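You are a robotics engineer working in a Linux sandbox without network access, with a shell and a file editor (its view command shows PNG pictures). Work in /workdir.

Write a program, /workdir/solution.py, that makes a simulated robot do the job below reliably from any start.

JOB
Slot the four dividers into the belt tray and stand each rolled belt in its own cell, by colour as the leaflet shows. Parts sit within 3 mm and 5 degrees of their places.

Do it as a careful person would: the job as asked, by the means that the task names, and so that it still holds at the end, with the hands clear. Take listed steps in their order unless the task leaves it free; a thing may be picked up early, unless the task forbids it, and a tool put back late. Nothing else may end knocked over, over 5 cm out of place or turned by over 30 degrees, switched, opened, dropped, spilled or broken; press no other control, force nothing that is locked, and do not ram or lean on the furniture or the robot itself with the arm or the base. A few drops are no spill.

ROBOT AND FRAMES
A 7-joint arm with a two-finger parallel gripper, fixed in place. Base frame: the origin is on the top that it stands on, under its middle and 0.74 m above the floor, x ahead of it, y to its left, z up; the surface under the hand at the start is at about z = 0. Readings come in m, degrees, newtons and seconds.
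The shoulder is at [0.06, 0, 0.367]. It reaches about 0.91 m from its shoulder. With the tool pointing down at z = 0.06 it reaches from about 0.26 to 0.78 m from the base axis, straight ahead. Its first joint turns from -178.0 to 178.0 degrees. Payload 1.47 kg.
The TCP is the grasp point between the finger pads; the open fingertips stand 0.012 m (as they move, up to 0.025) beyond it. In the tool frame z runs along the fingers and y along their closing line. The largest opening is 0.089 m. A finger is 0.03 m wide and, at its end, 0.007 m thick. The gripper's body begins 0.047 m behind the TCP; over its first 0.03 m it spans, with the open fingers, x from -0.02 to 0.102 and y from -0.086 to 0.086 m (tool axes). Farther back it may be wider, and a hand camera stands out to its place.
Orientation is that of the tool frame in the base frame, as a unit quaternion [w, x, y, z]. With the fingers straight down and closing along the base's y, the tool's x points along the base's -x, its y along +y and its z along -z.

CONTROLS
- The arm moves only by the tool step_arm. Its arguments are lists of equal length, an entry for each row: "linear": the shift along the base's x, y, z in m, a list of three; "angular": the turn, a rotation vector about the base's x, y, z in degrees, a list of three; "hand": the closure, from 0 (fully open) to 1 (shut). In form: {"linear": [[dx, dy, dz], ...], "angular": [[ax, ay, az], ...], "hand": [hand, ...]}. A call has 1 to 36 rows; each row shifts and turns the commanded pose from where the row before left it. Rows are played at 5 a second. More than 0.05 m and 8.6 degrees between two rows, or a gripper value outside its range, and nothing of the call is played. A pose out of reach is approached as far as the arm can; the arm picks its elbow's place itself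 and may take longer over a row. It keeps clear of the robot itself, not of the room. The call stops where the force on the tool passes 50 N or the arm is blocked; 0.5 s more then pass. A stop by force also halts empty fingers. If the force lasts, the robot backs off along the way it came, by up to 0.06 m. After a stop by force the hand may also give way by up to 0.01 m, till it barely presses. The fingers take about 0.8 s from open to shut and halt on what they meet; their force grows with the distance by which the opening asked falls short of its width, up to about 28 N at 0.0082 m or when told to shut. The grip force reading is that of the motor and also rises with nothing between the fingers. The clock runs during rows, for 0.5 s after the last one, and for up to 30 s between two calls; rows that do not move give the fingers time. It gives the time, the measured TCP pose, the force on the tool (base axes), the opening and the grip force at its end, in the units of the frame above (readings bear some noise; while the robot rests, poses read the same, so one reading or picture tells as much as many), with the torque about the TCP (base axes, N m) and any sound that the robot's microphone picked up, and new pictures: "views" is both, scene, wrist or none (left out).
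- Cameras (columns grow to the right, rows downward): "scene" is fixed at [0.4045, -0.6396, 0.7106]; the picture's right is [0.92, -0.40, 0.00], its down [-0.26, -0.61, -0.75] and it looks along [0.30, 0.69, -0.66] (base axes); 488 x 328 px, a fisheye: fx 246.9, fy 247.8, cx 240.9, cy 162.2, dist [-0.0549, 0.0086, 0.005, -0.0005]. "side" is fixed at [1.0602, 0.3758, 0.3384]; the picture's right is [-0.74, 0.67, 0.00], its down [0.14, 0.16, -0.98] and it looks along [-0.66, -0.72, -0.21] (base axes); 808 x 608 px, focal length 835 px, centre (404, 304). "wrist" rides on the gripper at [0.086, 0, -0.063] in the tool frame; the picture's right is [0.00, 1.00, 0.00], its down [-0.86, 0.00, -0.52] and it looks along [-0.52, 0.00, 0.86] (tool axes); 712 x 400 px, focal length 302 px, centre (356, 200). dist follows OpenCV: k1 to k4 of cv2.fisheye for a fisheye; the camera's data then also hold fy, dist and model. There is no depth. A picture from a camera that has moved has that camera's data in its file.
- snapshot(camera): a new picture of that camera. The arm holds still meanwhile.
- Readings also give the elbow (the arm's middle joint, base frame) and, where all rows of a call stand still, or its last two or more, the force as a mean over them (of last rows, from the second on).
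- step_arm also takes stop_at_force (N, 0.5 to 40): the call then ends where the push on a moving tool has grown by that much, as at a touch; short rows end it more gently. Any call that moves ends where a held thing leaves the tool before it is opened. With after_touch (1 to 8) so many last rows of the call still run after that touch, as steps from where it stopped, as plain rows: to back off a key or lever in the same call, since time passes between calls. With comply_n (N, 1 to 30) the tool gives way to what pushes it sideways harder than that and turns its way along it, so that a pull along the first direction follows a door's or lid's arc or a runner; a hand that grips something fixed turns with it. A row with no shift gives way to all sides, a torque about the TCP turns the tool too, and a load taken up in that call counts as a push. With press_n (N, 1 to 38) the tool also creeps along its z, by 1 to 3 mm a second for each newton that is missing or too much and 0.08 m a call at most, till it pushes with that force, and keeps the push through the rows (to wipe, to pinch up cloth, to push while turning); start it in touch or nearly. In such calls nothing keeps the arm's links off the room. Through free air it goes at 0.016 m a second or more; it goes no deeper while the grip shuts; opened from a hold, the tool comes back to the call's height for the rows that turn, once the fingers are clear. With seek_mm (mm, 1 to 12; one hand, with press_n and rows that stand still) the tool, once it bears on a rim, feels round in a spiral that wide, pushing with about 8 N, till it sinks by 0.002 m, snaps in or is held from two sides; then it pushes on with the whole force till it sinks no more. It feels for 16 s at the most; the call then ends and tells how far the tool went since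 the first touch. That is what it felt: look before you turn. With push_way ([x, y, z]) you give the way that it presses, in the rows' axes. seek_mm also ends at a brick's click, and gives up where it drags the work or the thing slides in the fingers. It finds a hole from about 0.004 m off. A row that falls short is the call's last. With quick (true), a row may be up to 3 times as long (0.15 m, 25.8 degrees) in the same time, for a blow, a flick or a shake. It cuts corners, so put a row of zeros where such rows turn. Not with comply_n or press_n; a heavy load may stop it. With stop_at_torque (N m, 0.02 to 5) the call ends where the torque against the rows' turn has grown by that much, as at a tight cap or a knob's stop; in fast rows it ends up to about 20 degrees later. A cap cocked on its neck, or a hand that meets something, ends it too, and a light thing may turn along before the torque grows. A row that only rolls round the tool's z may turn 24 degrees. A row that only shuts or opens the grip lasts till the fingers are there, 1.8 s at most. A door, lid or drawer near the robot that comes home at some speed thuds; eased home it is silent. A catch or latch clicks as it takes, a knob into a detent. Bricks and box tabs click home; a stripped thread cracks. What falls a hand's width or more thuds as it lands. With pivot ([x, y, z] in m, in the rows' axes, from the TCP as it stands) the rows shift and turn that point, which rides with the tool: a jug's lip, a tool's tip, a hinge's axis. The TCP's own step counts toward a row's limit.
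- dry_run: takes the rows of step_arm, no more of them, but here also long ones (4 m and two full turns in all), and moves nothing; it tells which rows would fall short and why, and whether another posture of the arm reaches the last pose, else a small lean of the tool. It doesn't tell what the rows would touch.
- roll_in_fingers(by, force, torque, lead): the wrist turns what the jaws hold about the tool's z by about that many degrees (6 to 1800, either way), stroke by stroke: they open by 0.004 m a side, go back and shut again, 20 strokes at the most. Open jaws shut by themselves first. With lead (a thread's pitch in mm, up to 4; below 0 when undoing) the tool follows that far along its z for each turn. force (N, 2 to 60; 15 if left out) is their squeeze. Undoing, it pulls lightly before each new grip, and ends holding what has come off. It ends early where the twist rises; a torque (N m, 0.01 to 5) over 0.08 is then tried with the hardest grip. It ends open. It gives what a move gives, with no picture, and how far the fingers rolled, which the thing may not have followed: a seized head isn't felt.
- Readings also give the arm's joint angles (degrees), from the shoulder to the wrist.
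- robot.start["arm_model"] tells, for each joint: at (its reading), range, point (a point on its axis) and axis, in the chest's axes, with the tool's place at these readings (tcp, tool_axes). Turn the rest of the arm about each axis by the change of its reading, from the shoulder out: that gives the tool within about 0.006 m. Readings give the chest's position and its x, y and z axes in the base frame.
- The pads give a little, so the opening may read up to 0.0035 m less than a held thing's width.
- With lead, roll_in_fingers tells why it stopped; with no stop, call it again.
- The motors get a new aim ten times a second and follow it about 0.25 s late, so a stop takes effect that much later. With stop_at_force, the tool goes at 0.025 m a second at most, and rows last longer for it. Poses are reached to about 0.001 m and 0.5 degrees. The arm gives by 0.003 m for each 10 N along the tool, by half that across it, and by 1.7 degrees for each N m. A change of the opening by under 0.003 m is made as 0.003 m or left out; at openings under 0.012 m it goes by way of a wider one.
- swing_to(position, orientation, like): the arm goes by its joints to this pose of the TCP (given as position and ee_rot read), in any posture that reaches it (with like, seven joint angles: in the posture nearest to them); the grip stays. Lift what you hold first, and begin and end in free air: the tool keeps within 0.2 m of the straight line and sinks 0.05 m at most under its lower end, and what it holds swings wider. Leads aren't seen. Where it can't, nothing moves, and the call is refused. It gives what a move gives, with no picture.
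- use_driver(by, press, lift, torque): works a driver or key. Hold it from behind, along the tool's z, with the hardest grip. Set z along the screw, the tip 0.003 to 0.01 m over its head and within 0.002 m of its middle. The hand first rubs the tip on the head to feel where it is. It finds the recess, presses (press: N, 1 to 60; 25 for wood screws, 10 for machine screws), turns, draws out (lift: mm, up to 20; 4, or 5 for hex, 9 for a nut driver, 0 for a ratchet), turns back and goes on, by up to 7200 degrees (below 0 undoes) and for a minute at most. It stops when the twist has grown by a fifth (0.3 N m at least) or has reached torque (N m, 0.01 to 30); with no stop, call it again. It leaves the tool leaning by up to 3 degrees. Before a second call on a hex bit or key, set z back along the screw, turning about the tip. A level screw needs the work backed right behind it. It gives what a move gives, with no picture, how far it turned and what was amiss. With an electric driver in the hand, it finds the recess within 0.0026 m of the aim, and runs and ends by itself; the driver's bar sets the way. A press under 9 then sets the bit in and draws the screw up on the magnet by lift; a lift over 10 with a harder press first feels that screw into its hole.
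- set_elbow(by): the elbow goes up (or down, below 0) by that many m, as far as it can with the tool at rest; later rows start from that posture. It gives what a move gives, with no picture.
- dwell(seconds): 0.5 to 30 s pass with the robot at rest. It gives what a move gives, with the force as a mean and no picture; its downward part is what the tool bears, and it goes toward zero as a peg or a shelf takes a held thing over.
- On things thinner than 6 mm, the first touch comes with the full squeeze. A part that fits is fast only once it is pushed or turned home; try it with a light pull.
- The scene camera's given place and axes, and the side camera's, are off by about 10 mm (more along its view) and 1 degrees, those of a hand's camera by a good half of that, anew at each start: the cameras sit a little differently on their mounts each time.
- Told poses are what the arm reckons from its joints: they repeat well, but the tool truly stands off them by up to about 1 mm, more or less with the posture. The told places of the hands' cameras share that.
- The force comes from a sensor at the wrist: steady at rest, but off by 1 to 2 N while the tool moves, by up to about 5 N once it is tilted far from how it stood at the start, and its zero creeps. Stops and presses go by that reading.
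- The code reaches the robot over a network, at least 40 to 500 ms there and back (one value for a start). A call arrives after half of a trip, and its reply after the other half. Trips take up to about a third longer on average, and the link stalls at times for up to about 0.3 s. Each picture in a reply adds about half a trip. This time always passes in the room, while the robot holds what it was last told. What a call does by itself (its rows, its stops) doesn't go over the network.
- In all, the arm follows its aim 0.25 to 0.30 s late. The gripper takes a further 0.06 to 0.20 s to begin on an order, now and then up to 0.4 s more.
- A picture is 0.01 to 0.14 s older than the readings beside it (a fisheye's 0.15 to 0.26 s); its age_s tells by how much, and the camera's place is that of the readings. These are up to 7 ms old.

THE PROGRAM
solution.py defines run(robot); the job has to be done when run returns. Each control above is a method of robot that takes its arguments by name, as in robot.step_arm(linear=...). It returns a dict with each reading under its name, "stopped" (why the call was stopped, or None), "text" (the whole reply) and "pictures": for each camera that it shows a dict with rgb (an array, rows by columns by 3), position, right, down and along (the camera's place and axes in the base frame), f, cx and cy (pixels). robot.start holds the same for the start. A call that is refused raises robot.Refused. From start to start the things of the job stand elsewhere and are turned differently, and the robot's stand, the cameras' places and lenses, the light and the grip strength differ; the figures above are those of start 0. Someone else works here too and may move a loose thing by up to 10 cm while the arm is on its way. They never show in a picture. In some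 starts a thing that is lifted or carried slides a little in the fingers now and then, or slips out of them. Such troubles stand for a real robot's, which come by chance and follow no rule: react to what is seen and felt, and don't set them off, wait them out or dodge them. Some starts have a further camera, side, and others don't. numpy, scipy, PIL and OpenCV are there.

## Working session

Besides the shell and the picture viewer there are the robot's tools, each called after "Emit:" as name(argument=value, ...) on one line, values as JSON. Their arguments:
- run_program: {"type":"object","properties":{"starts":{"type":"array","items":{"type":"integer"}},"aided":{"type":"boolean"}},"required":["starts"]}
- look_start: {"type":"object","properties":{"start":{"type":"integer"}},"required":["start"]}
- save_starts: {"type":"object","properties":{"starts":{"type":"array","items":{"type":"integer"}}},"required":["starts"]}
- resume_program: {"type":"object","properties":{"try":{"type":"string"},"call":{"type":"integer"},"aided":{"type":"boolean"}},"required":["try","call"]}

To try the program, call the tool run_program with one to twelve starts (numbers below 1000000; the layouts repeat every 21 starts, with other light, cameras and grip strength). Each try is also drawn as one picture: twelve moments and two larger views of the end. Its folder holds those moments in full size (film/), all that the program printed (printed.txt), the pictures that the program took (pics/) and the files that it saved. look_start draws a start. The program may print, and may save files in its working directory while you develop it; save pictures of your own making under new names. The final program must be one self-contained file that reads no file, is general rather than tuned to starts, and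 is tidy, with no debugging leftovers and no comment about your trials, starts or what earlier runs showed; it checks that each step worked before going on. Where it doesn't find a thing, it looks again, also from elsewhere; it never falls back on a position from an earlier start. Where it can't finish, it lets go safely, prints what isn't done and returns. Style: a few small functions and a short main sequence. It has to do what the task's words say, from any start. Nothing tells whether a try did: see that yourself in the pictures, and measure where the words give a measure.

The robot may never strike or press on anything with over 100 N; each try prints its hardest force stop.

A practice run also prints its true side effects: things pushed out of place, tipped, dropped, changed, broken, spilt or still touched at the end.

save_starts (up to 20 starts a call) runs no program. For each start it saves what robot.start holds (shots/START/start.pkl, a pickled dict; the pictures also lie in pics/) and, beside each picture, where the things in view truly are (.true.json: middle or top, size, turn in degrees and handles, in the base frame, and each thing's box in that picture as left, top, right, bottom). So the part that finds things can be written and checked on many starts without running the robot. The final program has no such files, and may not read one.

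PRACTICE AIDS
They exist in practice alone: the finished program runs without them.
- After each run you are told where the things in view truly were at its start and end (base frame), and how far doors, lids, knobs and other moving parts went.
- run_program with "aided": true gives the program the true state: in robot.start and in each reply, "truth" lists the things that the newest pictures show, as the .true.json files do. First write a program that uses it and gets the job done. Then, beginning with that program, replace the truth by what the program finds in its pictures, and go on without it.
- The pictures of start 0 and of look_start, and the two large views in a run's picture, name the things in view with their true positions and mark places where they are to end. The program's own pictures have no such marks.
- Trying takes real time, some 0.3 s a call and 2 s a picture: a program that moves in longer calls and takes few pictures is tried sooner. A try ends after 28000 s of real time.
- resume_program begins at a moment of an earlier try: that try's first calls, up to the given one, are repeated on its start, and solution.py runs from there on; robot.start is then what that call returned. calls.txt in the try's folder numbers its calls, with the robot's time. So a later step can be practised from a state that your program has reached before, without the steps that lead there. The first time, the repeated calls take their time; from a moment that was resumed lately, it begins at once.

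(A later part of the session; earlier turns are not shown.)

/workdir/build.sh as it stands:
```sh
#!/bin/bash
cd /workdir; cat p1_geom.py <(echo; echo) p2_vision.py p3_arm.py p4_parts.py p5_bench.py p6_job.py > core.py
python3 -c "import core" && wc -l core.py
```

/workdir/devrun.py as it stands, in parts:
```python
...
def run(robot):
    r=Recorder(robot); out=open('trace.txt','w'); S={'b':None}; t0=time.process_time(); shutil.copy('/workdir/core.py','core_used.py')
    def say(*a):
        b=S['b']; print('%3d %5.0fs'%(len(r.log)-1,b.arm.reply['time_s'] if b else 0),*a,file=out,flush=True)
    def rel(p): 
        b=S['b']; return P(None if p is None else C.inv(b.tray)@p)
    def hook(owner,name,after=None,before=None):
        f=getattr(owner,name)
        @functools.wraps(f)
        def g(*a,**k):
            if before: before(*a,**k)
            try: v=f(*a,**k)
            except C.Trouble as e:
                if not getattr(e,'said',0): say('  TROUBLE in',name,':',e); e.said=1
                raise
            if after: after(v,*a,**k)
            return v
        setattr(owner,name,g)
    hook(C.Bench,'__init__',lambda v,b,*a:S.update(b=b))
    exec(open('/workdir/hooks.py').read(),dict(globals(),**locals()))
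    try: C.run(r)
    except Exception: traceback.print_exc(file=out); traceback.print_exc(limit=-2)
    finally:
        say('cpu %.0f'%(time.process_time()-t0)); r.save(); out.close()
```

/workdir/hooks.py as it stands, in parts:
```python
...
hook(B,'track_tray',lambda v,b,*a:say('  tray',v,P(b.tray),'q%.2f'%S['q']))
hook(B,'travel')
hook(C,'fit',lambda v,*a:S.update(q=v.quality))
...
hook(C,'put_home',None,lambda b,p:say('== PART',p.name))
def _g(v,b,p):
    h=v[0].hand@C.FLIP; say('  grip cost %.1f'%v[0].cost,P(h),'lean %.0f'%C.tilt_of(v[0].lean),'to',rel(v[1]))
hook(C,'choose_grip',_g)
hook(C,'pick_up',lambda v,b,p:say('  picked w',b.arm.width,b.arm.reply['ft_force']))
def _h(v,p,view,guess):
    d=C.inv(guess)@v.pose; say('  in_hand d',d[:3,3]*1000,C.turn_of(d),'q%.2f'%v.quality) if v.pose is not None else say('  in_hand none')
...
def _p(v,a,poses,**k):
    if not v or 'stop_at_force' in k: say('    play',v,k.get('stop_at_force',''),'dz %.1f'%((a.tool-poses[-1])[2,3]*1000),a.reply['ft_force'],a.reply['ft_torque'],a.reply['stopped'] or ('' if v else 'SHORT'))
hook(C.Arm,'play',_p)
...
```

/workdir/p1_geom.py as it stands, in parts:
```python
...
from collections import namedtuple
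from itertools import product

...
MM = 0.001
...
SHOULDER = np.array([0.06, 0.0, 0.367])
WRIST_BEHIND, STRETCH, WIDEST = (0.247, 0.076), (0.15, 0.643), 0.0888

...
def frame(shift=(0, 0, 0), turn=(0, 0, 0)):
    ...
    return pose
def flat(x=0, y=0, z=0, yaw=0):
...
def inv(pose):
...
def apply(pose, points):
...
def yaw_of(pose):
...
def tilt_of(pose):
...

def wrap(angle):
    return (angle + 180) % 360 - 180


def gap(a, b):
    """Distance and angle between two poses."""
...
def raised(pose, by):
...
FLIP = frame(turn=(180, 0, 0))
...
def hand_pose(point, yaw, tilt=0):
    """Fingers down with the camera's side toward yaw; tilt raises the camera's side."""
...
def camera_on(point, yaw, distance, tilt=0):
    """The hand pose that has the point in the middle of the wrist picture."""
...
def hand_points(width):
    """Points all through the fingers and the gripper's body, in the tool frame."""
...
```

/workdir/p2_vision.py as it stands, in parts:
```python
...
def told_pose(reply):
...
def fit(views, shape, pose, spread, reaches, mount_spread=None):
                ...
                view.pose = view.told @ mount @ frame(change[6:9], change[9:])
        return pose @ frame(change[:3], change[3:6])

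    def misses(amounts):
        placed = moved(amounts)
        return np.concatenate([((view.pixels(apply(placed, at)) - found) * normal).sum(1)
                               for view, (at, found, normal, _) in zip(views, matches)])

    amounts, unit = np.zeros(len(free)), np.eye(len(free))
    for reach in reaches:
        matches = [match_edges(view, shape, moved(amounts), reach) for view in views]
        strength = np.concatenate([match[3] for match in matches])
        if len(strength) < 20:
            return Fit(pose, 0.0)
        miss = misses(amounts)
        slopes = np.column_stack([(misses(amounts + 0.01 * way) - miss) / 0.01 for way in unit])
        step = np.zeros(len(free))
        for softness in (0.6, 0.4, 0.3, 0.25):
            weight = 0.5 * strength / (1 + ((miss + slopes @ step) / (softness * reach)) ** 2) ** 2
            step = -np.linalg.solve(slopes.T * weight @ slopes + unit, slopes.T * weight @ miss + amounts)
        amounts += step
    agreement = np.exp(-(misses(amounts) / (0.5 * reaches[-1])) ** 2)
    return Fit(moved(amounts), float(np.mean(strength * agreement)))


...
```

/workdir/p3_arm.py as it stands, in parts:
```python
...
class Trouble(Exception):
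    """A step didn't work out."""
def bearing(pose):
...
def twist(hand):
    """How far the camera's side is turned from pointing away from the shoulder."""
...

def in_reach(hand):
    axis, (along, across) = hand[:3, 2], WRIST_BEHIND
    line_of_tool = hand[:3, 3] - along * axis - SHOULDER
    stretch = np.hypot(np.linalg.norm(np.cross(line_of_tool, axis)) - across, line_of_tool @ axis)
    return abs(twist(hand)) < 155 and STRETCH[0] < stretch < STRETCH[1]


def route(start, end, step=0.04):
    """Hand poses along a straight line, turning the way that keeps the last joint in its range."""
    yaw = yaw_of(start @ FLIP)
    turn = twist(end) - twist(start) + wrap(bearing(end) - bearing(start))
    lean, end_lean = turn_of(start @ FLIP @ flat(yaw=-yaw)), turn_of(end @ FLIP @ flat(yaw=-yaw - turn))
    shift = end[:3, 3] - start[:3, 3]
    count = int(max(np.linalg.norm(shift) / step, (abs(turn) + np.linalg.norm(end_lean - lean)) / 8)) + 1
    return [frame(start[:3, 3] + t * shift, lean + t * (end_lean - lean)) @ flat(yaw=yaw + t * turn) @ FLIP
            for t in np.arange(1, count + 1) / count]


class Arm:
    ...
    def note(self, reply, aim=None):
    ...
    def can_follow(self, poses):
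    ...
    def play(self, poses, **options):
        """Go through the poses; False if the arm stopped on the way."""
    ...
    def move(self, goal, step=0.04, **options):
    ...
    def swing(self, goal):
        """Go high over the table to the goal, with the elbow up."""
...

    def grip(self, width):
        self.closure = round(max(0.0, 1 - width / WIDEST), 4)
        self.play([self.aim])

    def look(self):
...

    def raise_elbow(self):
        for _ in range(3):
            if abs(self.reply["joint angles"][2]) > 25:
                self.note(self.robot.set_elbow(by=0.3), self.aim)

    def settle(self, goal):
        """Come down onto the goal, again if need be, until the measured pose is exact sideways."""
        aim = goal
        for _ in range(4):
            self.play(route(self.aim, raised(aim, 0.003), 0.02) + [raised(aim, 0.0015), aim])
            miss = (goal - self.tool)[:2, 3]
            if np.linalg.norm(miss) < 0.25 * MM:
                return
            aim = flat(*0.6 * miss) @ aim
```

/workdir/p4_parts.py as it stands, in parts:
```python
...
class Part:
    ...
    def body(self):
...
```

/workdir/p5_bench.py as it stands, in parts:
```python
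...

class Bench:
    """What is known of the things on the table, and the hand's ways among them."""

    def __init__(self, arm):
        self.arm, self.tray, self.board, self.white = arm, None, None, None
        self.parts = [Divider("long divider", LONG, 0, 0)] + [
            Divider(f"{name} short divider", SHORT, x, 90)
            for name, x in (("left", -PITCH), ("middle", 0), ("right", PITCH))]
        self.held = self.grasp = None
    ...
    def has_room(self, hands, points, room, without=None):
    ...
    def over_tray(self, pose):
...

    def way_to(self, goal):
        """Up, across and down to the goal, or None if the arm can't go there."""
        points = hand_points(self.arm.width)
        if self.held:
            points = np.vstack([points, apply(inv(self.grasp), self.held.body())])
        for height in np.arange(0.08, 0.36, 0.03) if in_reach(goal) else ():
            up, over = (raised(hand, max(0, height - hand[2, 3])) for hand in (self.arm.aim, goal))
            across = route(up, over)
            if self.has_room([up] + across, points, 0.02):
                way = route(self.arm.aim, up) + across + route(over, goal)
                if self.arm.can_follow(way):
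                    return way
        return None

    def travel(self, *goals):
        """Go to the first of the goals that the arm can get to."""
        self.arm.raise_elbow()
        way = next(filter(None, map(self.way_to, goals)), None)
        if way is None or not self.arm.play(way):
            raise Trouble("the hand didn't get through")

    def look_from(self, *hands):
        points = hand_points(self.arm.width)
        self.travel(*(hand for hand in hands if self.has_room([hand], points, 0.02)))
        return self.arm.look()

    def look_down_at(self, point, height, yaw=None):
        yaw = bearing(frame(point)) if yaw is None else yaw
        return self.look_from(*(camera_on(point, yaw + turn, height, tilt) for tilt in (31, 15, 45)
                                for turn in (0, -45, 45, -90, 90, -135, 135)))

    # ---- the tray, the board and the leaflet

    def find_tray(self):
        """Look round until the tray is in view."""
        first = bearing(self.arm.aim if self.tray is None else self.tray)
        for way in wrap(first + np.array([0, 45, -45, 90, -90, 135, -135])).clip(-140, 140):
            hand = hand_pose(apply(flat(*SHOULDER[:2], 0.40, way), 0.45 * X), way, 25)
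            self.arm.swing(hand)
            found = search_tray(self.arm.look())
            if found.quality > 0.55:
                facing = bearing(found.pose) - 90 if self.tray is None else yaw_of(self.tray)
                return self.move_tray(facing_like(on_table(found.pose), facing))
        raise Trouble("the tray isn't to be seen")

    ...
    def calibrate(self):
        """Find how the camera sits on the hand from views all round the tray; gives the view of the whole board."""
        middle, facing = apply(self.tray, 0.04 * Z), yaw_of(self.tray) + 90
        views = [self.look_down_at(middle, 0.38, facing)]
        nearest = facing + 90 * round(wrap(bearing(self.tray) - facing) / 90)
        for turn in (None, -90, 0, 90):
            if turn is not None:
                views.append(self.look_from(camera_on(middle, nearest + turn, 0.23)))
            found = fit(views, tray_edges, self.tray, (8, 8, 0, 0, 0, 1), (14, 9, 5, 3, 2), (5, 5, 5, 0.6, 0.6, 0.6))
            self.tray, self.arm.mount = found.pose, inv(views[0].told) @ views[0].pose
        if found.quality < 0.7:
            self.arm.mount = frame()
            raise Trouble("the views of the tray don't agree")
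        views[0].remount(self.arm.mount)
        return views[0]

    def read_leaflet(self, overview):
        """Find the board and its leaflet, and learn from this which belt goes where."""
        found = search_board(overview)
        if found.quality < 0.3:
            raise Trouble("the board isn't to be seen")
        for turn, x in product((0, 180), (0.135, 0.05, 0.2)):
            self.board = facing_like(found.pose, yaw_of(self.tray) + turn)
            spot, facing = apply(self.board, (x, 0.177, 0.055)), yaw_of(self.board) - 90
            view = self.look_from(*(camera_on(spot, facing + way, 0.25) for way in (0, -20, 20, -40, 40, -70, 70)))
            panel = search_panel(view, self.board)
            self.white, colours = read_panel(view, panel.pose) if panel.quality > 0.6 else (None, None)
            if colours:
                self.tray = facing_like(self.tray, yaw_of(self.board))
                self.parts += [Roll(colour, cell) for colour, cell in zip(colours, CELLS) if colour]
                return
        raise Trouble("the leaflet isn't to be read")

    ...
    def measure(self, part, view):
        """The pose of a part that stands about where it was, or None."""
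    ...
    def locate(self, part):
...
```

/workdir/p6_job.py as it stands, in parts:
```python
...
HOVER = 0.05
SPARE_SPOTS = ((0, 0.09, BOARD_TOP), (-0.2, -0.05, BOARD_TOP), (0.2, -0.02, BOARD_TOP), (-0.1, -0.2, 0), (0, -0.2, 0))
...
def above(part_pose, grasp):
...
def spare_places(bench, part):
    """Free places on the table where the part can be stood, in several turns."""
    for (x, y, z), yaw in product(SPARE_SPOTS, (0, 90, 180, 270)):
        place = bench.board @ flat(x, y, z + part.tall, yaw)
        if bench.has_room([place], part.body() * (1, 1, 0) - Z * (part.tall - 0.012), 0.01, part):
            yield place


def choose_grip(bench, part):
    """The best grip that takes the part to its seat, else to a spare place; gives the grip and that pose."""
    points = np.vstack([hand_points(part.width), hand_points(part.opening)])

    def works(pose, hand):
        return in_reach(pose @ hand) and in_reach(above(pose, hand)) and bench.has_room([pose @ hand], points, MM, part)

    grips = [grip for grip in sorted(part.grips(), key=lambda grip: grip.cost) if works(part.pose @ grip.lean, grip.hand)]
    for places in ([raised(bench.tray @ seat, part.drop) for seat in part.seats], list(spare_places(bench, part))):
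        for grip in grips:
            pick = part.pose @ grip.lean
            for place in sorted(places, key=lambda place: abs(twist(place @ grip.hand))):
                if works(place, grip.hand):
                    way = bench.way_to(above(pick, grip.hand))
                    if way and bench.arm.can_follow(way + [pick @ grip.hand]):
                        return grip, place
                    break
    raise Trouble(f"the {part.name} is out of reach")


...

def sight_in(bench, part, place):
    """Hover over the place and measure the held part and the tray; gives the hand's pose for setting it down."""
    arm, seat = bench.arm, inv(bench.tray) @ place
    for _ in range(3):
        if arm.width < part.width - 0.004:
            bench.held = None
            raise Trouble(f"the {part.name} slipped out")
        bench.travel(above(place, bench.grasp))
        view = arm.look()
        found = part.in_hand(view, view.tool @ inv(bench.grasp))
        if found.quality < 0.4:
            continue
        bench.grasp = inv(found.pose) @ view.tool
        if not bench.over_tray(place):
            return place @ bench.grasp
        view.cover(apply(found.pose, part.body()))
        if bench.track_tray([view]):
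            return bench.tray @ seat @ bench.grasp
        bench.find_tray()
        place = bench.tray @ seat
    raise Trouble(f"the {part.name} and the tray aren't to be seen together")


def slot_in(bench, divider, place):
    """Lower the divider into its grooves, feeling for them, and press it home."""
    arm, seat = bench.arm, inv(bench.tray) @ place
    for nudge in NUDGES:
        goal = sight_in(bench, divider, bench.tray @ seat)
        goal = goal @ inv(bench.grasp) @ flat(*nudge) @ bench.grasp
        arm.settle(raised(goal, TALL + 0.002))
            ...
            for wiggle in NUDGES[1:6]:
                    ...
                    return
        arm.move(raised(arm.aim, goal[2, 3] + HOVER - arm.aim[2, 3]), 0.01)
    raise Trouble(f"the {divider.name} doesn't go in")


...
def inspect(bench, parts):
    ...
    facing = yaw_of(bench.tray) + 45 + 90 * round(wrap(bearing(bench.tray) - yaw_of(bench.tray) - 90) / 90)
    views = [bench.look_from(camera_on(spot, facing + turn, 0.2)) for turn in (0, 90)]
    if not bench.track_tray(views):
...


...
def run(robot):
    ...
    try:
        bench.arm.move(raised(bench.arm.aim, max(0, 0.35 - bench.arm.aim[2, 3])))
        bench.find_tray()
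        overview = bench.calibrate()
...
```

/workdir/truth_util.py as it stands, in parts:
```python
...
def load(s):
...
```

```bash
cd /workdir
cat > rec.py <<'E'
import pickle, time
class Budget(BaseException): pass
class Recorder:
    """Wraps the robot and keeps every call and reply."""
    def __init__(s, robot, most=900):
        s._r=robot; s.start=robot.start; s.Refused=robot.Refused; s.log=[('start',{},robot.start)]; s.most=most; s.t0=time.time()
    def __getattr__(s,name):
        f=getattr(s._r,name)
        def call(**k):
            if len(s.log)>s.most or time.time()-s.t0>1200: raise Budget()
            r=f(**k); s.log.append((name,k,r)); return r
        return call
    def save(s): pickle.dump(s.log,open('log.pkl','wb'))
E
sed -i 's/except Exception: traceback/except BaseException: traceback/' devrun.py
python3 - <<'E'
import pickle,collections
log=pickle.load(open('runs/009_start1/log.pkl','rb'))
pickle.dump(log[:140],open('runs/009_start1/log.pkl','wb'))
for i in list(range(30,46))+list(range(100,112)):
    n,k,r=log[i]; print(i,n,len(k.get('linear',[])),r.get('time_s'),r.get('position'),r.get('gripper_width'),r.get('joint angles'),r.get('stopped'),r['text'][:300] if n=='dry_run' else '')
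print(collections.Counter(r['text'][:60] for n,k,r in log[107:3847]).most_common(6))
for i in range(38,46):
    for t in log[i][2].get('truth',[]):
        if t['name']=='long divider': print(i,t['centre'],t['tilt'])
E
```

```text
30 step_arm 1 61.9 [0.1684, 0.5887, 0.2403] 0.0888 [71.2, 31.9, 23.4, 93.9, -48.1, 66.8, 115.6] None 
31 step_arm 1 64.2 [0.1684, 0.5887, 0.2403] 0.0223 [71.2, 31.9, 23.4, 93.8, -48.2, 66.8, 115.6] None 
32 dry_run 12 None None None None None every row is in reach
33 step_arm 12 67.7 [0.3683, 0.3403, 0.1285] 0.0223 [20.7, 20.1, 19.6, 131.8, -142.7, 1.8, 132.0] None 
34 step_arm 1 68.7 [0.3681, 0.3403, 0.1285] 0.0223 [20.9, 20.0, 19.4, 131.9, -142.5, 1.9, 131.8] None 
35 dry_run 11 None None None None None every row is in reach
36 dry_run 12 None None None None None every row is in reach
37 dry_run 11 None None None None None every row is in reach
38 step_arm 11 73.3 [0.3876, 0.3705, 0.0938] 0.0223 [74.5, 53.9, -39.7, 88.5, -142.5, -47.2, 113.1] None 
39 step_arm 1 74.3 [0.3875, 0.3706, 0.094] 0.0223 [74.5, 53.8, -39.7, 88.6, -142.5, -47.1, 113.1] None 
40 step_arm 1 75.5 [0.3889, 0.3709, 0.0968] 0.0223 [74.4, 53.8, -39.9, 88.2, -142.5, -47.6, 113.2] None 
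41 step_arm 10 78.3 [0.3936, 0.3709, 0.0471] 0.0223 [71.9, 59.5, -37.4, 86.2, -139.2, -43.9, 111.1] None 
42 step_arm 1 79.7 [0.3931, 0.3707, 0.047] 0.006 [71.8, 59.5, -37.3, 86.2, -139.2, -44.0, 111.0] None 
43 step_arm 5 81.5 [0.3885, 0.3704, 0.0966] 0.0 [74.0, 53.5, -39.1, 88.2, -143.4, -47.3, 113.7] None 
44 step_arm 1 82.9 [0.3886, 0.3707, 0.0965] 0.0221 [74.0, 53.5, -39.1, 88.2, -143.3, -47.3, 113.7] None 
45 set_elbow 0 84.5 [0.3889, 0.371, 0.0968] 0.0221 [59.0, 48.3, -12.9, 85.8, -172.5, -43.0, 135.5] None 
100 dry_run 14 None None None None None every row is in reach
101 step_arm 14 151.0 [0.243, 0.3816, 0.1525] 0.0221 [84.0, 35.1, -27.9, 103.3, -158.5, -47.0, 90.7] None 
102 step_arm 1 152.0 [0.243, 0.3816, 0.1524] 0.0221 [84.0, 35.1, -27.9, 103.3, -158.5, -47.0, 90.8] None 
103 step_arm 1 153.2 [0.243, 0.3816, 0.1524] 0.0221 [84.0, 35.1, -27.9, 103.3, -158.5, -47.0, 90.8] None 
104 set_elbow 0 154.5 [0.243, 0.3817, 0.1526] 0.0221 [71.0, 32.8, -9.4, 102.5, -172.9, -45.3, 103.4] None 
105 dry_run 15 None None None None None every row is in reach
106 step_arm 15 158.6 [0.3275, 0.5726, 0.1296] 0.0221 [79.1, 49.2, -28.8, 85.3, -126.1, -26.4, 136.0] None 
107 step_arm 1 159.6 [0.3273, 0.5725, 0.1298] 0.0221 [79.1, 49.1, -28.7, 85.4, -126.1, -26.4, 135.9] None 
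108 dry_run 14 None None None None None would fall short: row 7, 8, 9, 10, 11, 12, 13 (row 7: joint 7 at its end (1 is at the shoulder); short by 0.005 m and 5.0 degrees; another posture of the arm reaches the last pose)
109 dry_run 14 None None None None None would fall short: row 7, 8, 9, 10, 11, 12, 13 (row 7: joint 7 at its end (1 is at the shoulder); short by 0.005 m and 5.0 degrees; another posture of the arm reaches the last pose)
110 dry_run 14 None None None None None would fall short: row 7, 8, 9, 10, 11, 12, 13 (row 7: joint 7 at its end (1 is at the shoulder); short by 0.004 m and 5.0 degrees; another posture of the arm reaches the last pose)
111 dry_run 15 None None None None None would fall short: row 7, 8, 9, 10, 11, 12, 13 (row 7: joint 7 at its end (1 is at the shoulder); short by 0.004 m and 6.0 degrees; another posture of the arm reaches the last pose)
[('would fall short: row 11, 12, 13, 14, 15, 16, 17, 18, 19, 20', 415), ('would fall short: row 10, 11, 12, 13, 14, 15, 16, 17, 18, 19', 406), ('would fall short: row 7, 8, 9, 10, 11, 12, 13, 14 (row 7: jo', 353), ('would fall short: row 7, 8, 9, 10, 11, 12, 13 (row 7: joint ', 247), ('would fall short: row 9, 10, 11, 12, 13, 14, 15, 16, 17 (row', 199), ('would fall short: row 9, 10, 11, 12, 13, 14, 15, 16 (row 9: ', 166)]
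38 [0.395, 0.37, 0.025] 0
39 [0.395, 0.37, 0.025] 0
40 [0.395, 0.37, 0.025] 0
41 [0.395, 0.37, 0.025] 0
42 [0.395, 0.37, 0.025] 5
43 [0.395, 0.37, 0.025] 0
44 [0.395, 0.37, 0.025] 0
45 [0.395, 0.37, 0.025] 0
```

```bash
cd /workdir && python3 - <<'E'
s=open('p1_geom.py').read()
s=s.replace("WRIST_BEHIND, STRETCH, WIDEST = (0.247, 0.076), (0.15, 0.643), 0.0888","""UPPER_ARM, FOREARM, FOREARM_CRANK = 0.2977, 0.3513, 12.75
WRIST_BEHIND, WRIST_ASIDE, WIDEST = 0.247, 0.076, 0.0888""")
s=s.replace('''def wrap(''','''def unit(vector):
    return vector / np.linalg.norm(vector)


def wrap(''')
open('p1_geom.py','w').write(s)
s=open('p2_vision.py').read()
s=s.replace("amounts, unit = np.zeros(len(free)), np.eye(len(free))","amounts, prior = np.zeros(len(free)), np.eye(len(free))").replace("for way in unit]","for way in prior]").replace("@ slopes + unit,","@ slopes + prior,")
open('p2_vision.py','w').write(s)
s=open('p3_arm.py').read()
a=s.index('def in_reach'); b=s.index('def route')
s=s[:a]+'''def posture(hand):
    """About how far the arm stretches for this pose with its elbow up, how its wrist bends, and its last joint."""
    axis = hand[:3, 2]
    line_of_tool = hand[:3, 3] - WRIST_BEHIND * axis - SHOULDER
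    outward = forearm = unit(line_of_tool * (1, 1, 0))
    for _ in range(4):
        aside = unit(np.cross(np.cross(axis, forearm + 0.3 * outward), axis))
        wrist = line_of_tool - WRIST_ASIDE * aside
        stretch, outward = np.linalg.norm(wrist), unit(wrist * (1, 1, 0))
        at_wrist = np.arccos(np.clip((FOREARM ** 2 + stretch ** 2 - UPPER_ARM ** 2) / (2 * FOREARM * stretch), -1, 1))
        dip = at_wrist + np.radians(FOREARM_CRANK) - np.arcsin(wrist[2] / stretch)
        forearm = np.cos(dip) * outward - np.sin(dip) * Z
    return stretch, *np.degrees([np.arctan2(forearm @ aside, forearm @ axis),
                                 np.arctan2(-aside @ hand[:3, 1], aside @ hand[:3, 0])])


def in_reach(hand, least_bend=-10):
    """A wrist that is nearly straight may flip over while the hand turns."""
    stretch, bend, last_joint = posture(hand)
    return 0.15 < stretch < 0.643 and bend > least_bend and max(abs(last_joint), abs(twist(hand))) < 160


'''+s[b:]
open('p3_arm.py','w').write(s)
E
./build.sh; python3 - <<'E'
from off import *
for run in ('007_start4','007_start9','009_start1'):
    log=pickle.load(open(f'runs/{run}/log.pkl','rb'))
    for n,k,r in log[:34]:
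        if 'position' in r and r['pictures'] and abs(r['joint angles'][2])<40: print(np.array(posture(told_pose(r))),round(twist(told_pose(r))),r['joint angles'])
E
```

```text
1053 core.py
[   0.39   62.68 -127.27] 127 [46.0, -12.8, 6.1, 130.0, 1.5, 62.7, -128.6]
[ 0.36 41.97 -0.32] 0 [19.2, -27.0, 29.6, 136.0, 21.1, 44.3, -16.0]
[   0.45   58.62 -129.16] 129 [44.9, 5.9, 6.1, 115.6, -0.7, 58.6, -128.7]
[ 0.36 41.9  -0.03] 0 [19.1, -26.7, 28.2, 136.1, 19.8, 44.1, -14.9]
[ 0.52 44.68 70.  ] -70 [1.3, 45.8, 34.5, 94.5, -31.9, 50.0, 89.3]
[   0.45   60.84 -151.53] 152 [14.5, 2.9, 14.2, 116.4, -0.8, 60.8, -150.9]
[ 0.36 41.77 -0.11] 0 [27.3, -23.4, 1.0, 136.7, 0.6, 41.8, -0.7]
[ 0.36 35.83 58.33] -58 [43.8, 8.3, 14.8, 135.8, -3.7, 36.0, 60.9]
[  0.37  36.87 -25.69] 26 [38.1, 11.4, 26.4, 132.8, -8.2, 37.2, -19.8]
[   0.33   34.77 -113.9 ] 114 [28.5, 4.0, 37.9, 142.0, -4.2, 34.8, -110.6]
[   0.37   41.88 -147.33] 147 [11.0, 3.9, 21.8, 134.7, -1.9, 41.8, -145.8]
[  0.52  60.35 105.21] -80 [71.2, 31.9, 23.4, 93.9, -48.1, 66.8, 115.6]
```

```bash
cd /workdir && python3 - <<'E'
s=open('p3_arm.py').read()
a=s.index('    def raise_elbow'); b=s.index('    def settle')
s=s[:a]+'''    def raise_elbow(self):
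        """Bring the elbow back over the line from the shoulder to the hand."""
        for _ in range(3):
            if abs(flat(yaw=bearing(self.tool))[:3, 1] @ (self.reply["elbow"] - SHOULDER)) > 0.06:
                self.note(self.robot.set_elbow(by=0.3), self.aim)

'''+s[b:]
s=s.replace('''    def grip(self''','''    def rise_to(self, height, step=0.04):
        if self.aim[2, 3] < height - 0.005:
            self.move(raised(self.aim, height - self.aim[2, 3]), step)

    def unwind(self, way):
        """Take up a fresh posture, high over the table and looking that way."""
        self.rise_to(0.3)
        self.swing(hand_pose(apply(flat(*SHOULDER[:2], 0.40, way), 0.45 * X), way, 25))

    def grip(self''')
open('p3_arm.py','w').write(s)
s=open('p5_bench.py').read()
a=s.index('    def way_to'); b=s.index('    def look_down_at')
s=s[:a]+'''    def way_to(self, goal):
        """Up, across and down to the goal, clear of everything."""
        points = hand_points(self.arm.width)
        if self.held:
            points = np.vstack([points, apply(inv(self.grasp), self.held.body())])
        for height in np.arange(CRUISE, 0.36, 0.03):
            up, over = (raised(hand, max(0, height - hand[2, 3])) for hand in (self.arm.aim, goal))
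            if self.has_room([up] + route(up, over), points, 0.02):
                break
        return route(self.arm.aim, up) + route(up, over) + route(over, goal)

    def travel(self, goals, beyond=None):
        """Go to the first goal that the arm can get to, and from which it could go on; gives its number."""
        arm = self.arm
        arm.rise_to(CRUISE)
        arm.raise_elbow()
        for fresh in (abs(arm.reply["joint angles"][4]) > 100, True):
            if fresh:
                arm.unwind(bearing(self.tray))
            for number, goal in enumerate(goals[:8]):
                way = self.way_to(goal)
                if arm.can_follow(way + ([beyond[number]] if beyond else [])):
                    if not arm.play(way):
                        raise Trouble("the hand was stopped on its way")
                    return number
        raise Trouble("the hand can't get there")

    def look_from(self, hands):
        points = hand_points(self.arm.width)
        self.travel([hand for hand in hands if in_reach(hand, 25) and self.has_room([hand], points, 0.02)])
        return self.arm.look()

'''+s[b:]
s=s.replace('''        return self.look_from(*(camera_on(point, yaw + turn, height, tilt) for tilt in (31, 15, 45)
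                                for turn in (0, -45, 45, -90, 90, -135, 135)))''','''        return self.look_from(camera_on(point, yaw + turn, height, tilt) for tilt in (31, 15, 45, 0)
                              for turn in (0, -45, 45, -90, 90, -135, 135))''')
s=s.replace('''        yaw = bearing(frame(point)) if yaw is None else yaw
''','''        yaw = yaw_of(self.arm.aim @ FLIP) if yaw is None else yaw
''')
s=s.replace('''            hand = hand_pose(apply(flat(*SHOULDER[:2], 0.40, way), 0.45 * X), way, 25)
            self.arm.swing(hand)
''','''            self.arm.unwind(way)
''')
s=s.replace("self.look_from(camera_on(middle, nearest + turn, 0.23))","self.look_from(camera_on(middle, nearest + turn, far) for far in (0.23, 0.3))")
s=s.replace("self.look_from(*(camera_on(spot, facing + way, 0.25) for way in (0, -20, 20, -40, 40, -70, 70)))","self.look_from(camera_on(spot, facing + way, 0.25) for way in (0, -20, 20, -40, 40, -70, 70))")
s=s.replace('''class Bench:''','''CRUISE = 0.18


class Bench:''')
open('p5_bench.py','w').write(s)
s=open('p6_job.py').read()
a=s.index('def choose_grip'); b=s.index('def sight_in')
s=s[:a]+'''def plans(bench, part):
    """Grips that take the part to its seat, then those that take it to a spare place, each with that place."""
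    points = np.vstack([hand_points(part.width), hand_points(part.opening)])

    def works(pose, hand):
        return in_reach(pose @ hand) and in_reach(above(pose, hand)) and bench.has_room([pose @ hand], points, MM, part)

    grips = [grip for grip in sorted(part.grips(), key=lambda grip: grip.cost) if works(part.pose @ grip.lean, grip.hand)]
    found = []
    for places, most in (([raised(bench.tray @ seat, part.drop) for seat in part.seats], 4), (spare_places(bench, part), 8)):
        for grip in grips:
            if len(found) < most and all(gap(grip.lean @ grip.hand, other.lean @ other.hand)[1] > 14 for other, _ in found):
                handiest = sorted(places, key=lambda place: abs(twist(place @ grip.hand)))
                found += islice(((grip, place) for place in handiest if works(place, grip.hand)), 1)
    return found


def pick_up(bench, part):
    """Take the part and lift it; gives where it is to go."""
    arm = bench.arm
    arm.grip(part.opening)
    bench.locate(part)
    options = plans(bench, part)
    grip, place = options[bench.travel([above(part.pose @ grip.lean, grip.hand) for grip, _ in options],
                                       [part.pose @ grip.lean @ grip.hand for grip, _ in options])]
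    planned, part.pose = part.pose, bench.measure(part, arm.look())
    if part.pose is None or (np.array(gap(planned, part.pose)) > (0.006, 8)).any():
        raise Trouble(f"the {part.name} has moved")
    hover, hand = above(part.pose @ grip.lean, grip.hand), part.pose @ grip.lean @ grip.hand
    arm.move(hover)
    reached = arm.move(hand, 0.005, stop_at_force=6)
    if reached:
        arm.grip(0)
    if not reached or not -0.004 < arm.width - part.width < 0.008:
        arm.grip(part.opening)
        arm.move(hover)
        raise Trouble(f"the fingers missed the {part.name}")
    bench.held, bench.grasp, part.pose = part, grip.hand, None
    arm.move(hover, 0.01)
    return place


'''+s[b:]
s=s.replace('''    for (x, y, z), yaw in product(SPARE_SPOTS, (0, 90, 180, 270)):
        place = bench.board @ flat(x, y, z + part.tall, yaw)
        if bench.has_room([place], part.body() * (1, 1, 0) - Z * (part.tall - 0.012), 0.01, part):
            yield place
''','''    places = [bench.board @ flat(x, y, z + part.tall, yaw) for (x, y, z), yaw in product(SPARE_SPOTS, range(0, 360, 90))]
    return [place for place in places if bench.has_room([place], part.body() * (1, 1, 0) - Z * 0.01, 0.008, part)]
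''')
s=s.replace('''        bench.travel(above(place, bench.grasp))
''','''        hover = above(place, bench.grasp)
        arm.move(hover, 0.02) if gap(arm.aim, hover)[0] < 0.03 else bench.travel([hover])
''')
s=s.replace("bench.look_from(camera_on(spot, facing + turn, 0.2)) for turn","bench.look_from(camera_on(spot, facing + turn, far) for far in (0.2, 0.26, 0.32)) for turn")
s=s.replace("        bench.arm.move(raised(bench.arm.aim, max(0, 0.35 - bench.arm.aim[2, 3])))\n","")
s=s.replace("arm.move(raised(arm.aim, goal[2, 3] + HOVER - arm.aim[2, 3]), 0.01)","arm.rise_to(goal[2, 3] + HOVER, 0.01)")
open('p6_job.py','w').write(s)
s=open('p1_geom.py').read()
s=s.replace("from itertools import product","from itertools import islice, product")
open('p1_geom.py','w').write(s)
s=open('hooks.py').read()
a=s.index('def _g'); b=s.index("hook(C,'pick_up'")
s=s[:a]+'''def _g(v,b,p):
    say('  plans',len(v),*['(%.1f %s l%.0f %s)'%(g.cost,H(g.hand),C.tilt_of(g.lean),'seat' if b.over_tray(pl) else 'spare') for g,pl in v[:2]])
hook(C,'plans',_g)
hook(C.Arm,'unwind',lambda v,a,w:say('  unwind',a.reply['joint angles']))
'''+s[b:]
s=s.replace("hook(B,'travel')","hook(B,'travel',lambda v,b,*a:v and say('  travel took option',v))")
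s=s.replace("say('  picked w',b.arm.width,b.arm.reply['ft_force'])","say('  picked w',b.arm.width,b.arm.reply['ft_force'],b.arm.reply['joint angles'])")
s=s.replace("a.reply['stopped'] or (","(a.reply['stopped'] or '')[:50] or (")
open('hooks.py','w').write(s)
E
./build.sh
```

```text
1067 core.py
```

Emit:
run_program(starts=[1], aided=true)

```text
start 1: the program ran to its end; ended at 1013 s after 628 calls; force stops 0; side effects: none; picture: runs/010_start1/film.png
truly, at the start (base frame, m): long divider middle [0.395, 0.37, 0.025], turned -90.0 degrees; short divider middle [0.345, 0.56, 0.025], turned 0.0 degrees; short divider middle [0.345, 0.61, 0.025], turned 0.0 degrees; short divider middle [0.345, 0.66, 0.025], turned 0.0 degrees; purple belt roll middle [0.282, 0.159, 0.029], turned 121.0 degrees; brown belt roll middle [0.208, 0.654, 0.029], turned -125.0 degrees; red belt roll middle [0.373, 0.155, 0.029], turned 177.0 degrees; yellow belt roll middle [0.198, 0.131, 0.029], turned -173.0 degrees; blue belt roll middle [0.171, 0.569, 0.029], turned -2.0 degrees; green belt roll middle [0.267, 0.07, 0.029], turned -173.0 degrees; white belt roll middle [0.378, 0.085, 0.029], turned -168.0 degrees; leaflet middle [0.535, 0.37, 0.133], turned -90.0 degrees; belt board middle [0.29, 0.37, 0.01], turned -90.0 degrees; belt tray middle [0.255, 0.37, 0.028], turned -90.0 degrees
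truly, at the end (base frame, m): long divider middle [0.256, 0.384, 0.031], turned 90.0 degrees; short divider middle [0.256, 0.384, 0.031], turned 0.0 degrees; short divider middle [0.256, 0.315, 0.031], turned 0.0 degrees; short divider middle [0.257, 0.453, 0.031], turned 0.0 degrees; purple belt roll middle [0.289, 0.487, 0.035], turned -150.0 degrees; brown belt roll middle [0.289, 0.418, 0.035], turned -153.0 degrees; red belt roll middle [0.289, 0.349, 0.035], turned -146.0 degrees; yellow belt roll middle [0.198, 0.131, 0.029], turned -173.0 degrees; blue belt roll middle [0.171, 0.569, 0.029], turned -2.0 degrees; green belt roll middle [0.267, 0.07, 0.029], turned -173.0 degrees; white belt roll middle [0.378, 0.086, 0.029], turned -168.0 degrees; belt tray middle [0.256, 0.384, 0.028], turned -90.0 degrees; belt board middle [0.29, 0.37, 0.01], turned -90.0 degrees; leaflet middle [0.535, 0.37, 0.133], turned -90.0 degrees
Trying again: the long divider doesn't go in.
Trying again: the long divider doesn't go in.
Trying again: the hand can't get there.
Trying again: the hand can't get there.
Trying again: the hand can't get there.
Trying again: the hand can't get there.
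Trying again: the hand can't get there.
Trying again: the hand can't get there.
Trying again: the hand can't get there.
Stopped: the red belt doesn't sit in its place.
Not done: ['red belt', 'yellow belt', 'white belt', 'green belt', 'blue belt']
```

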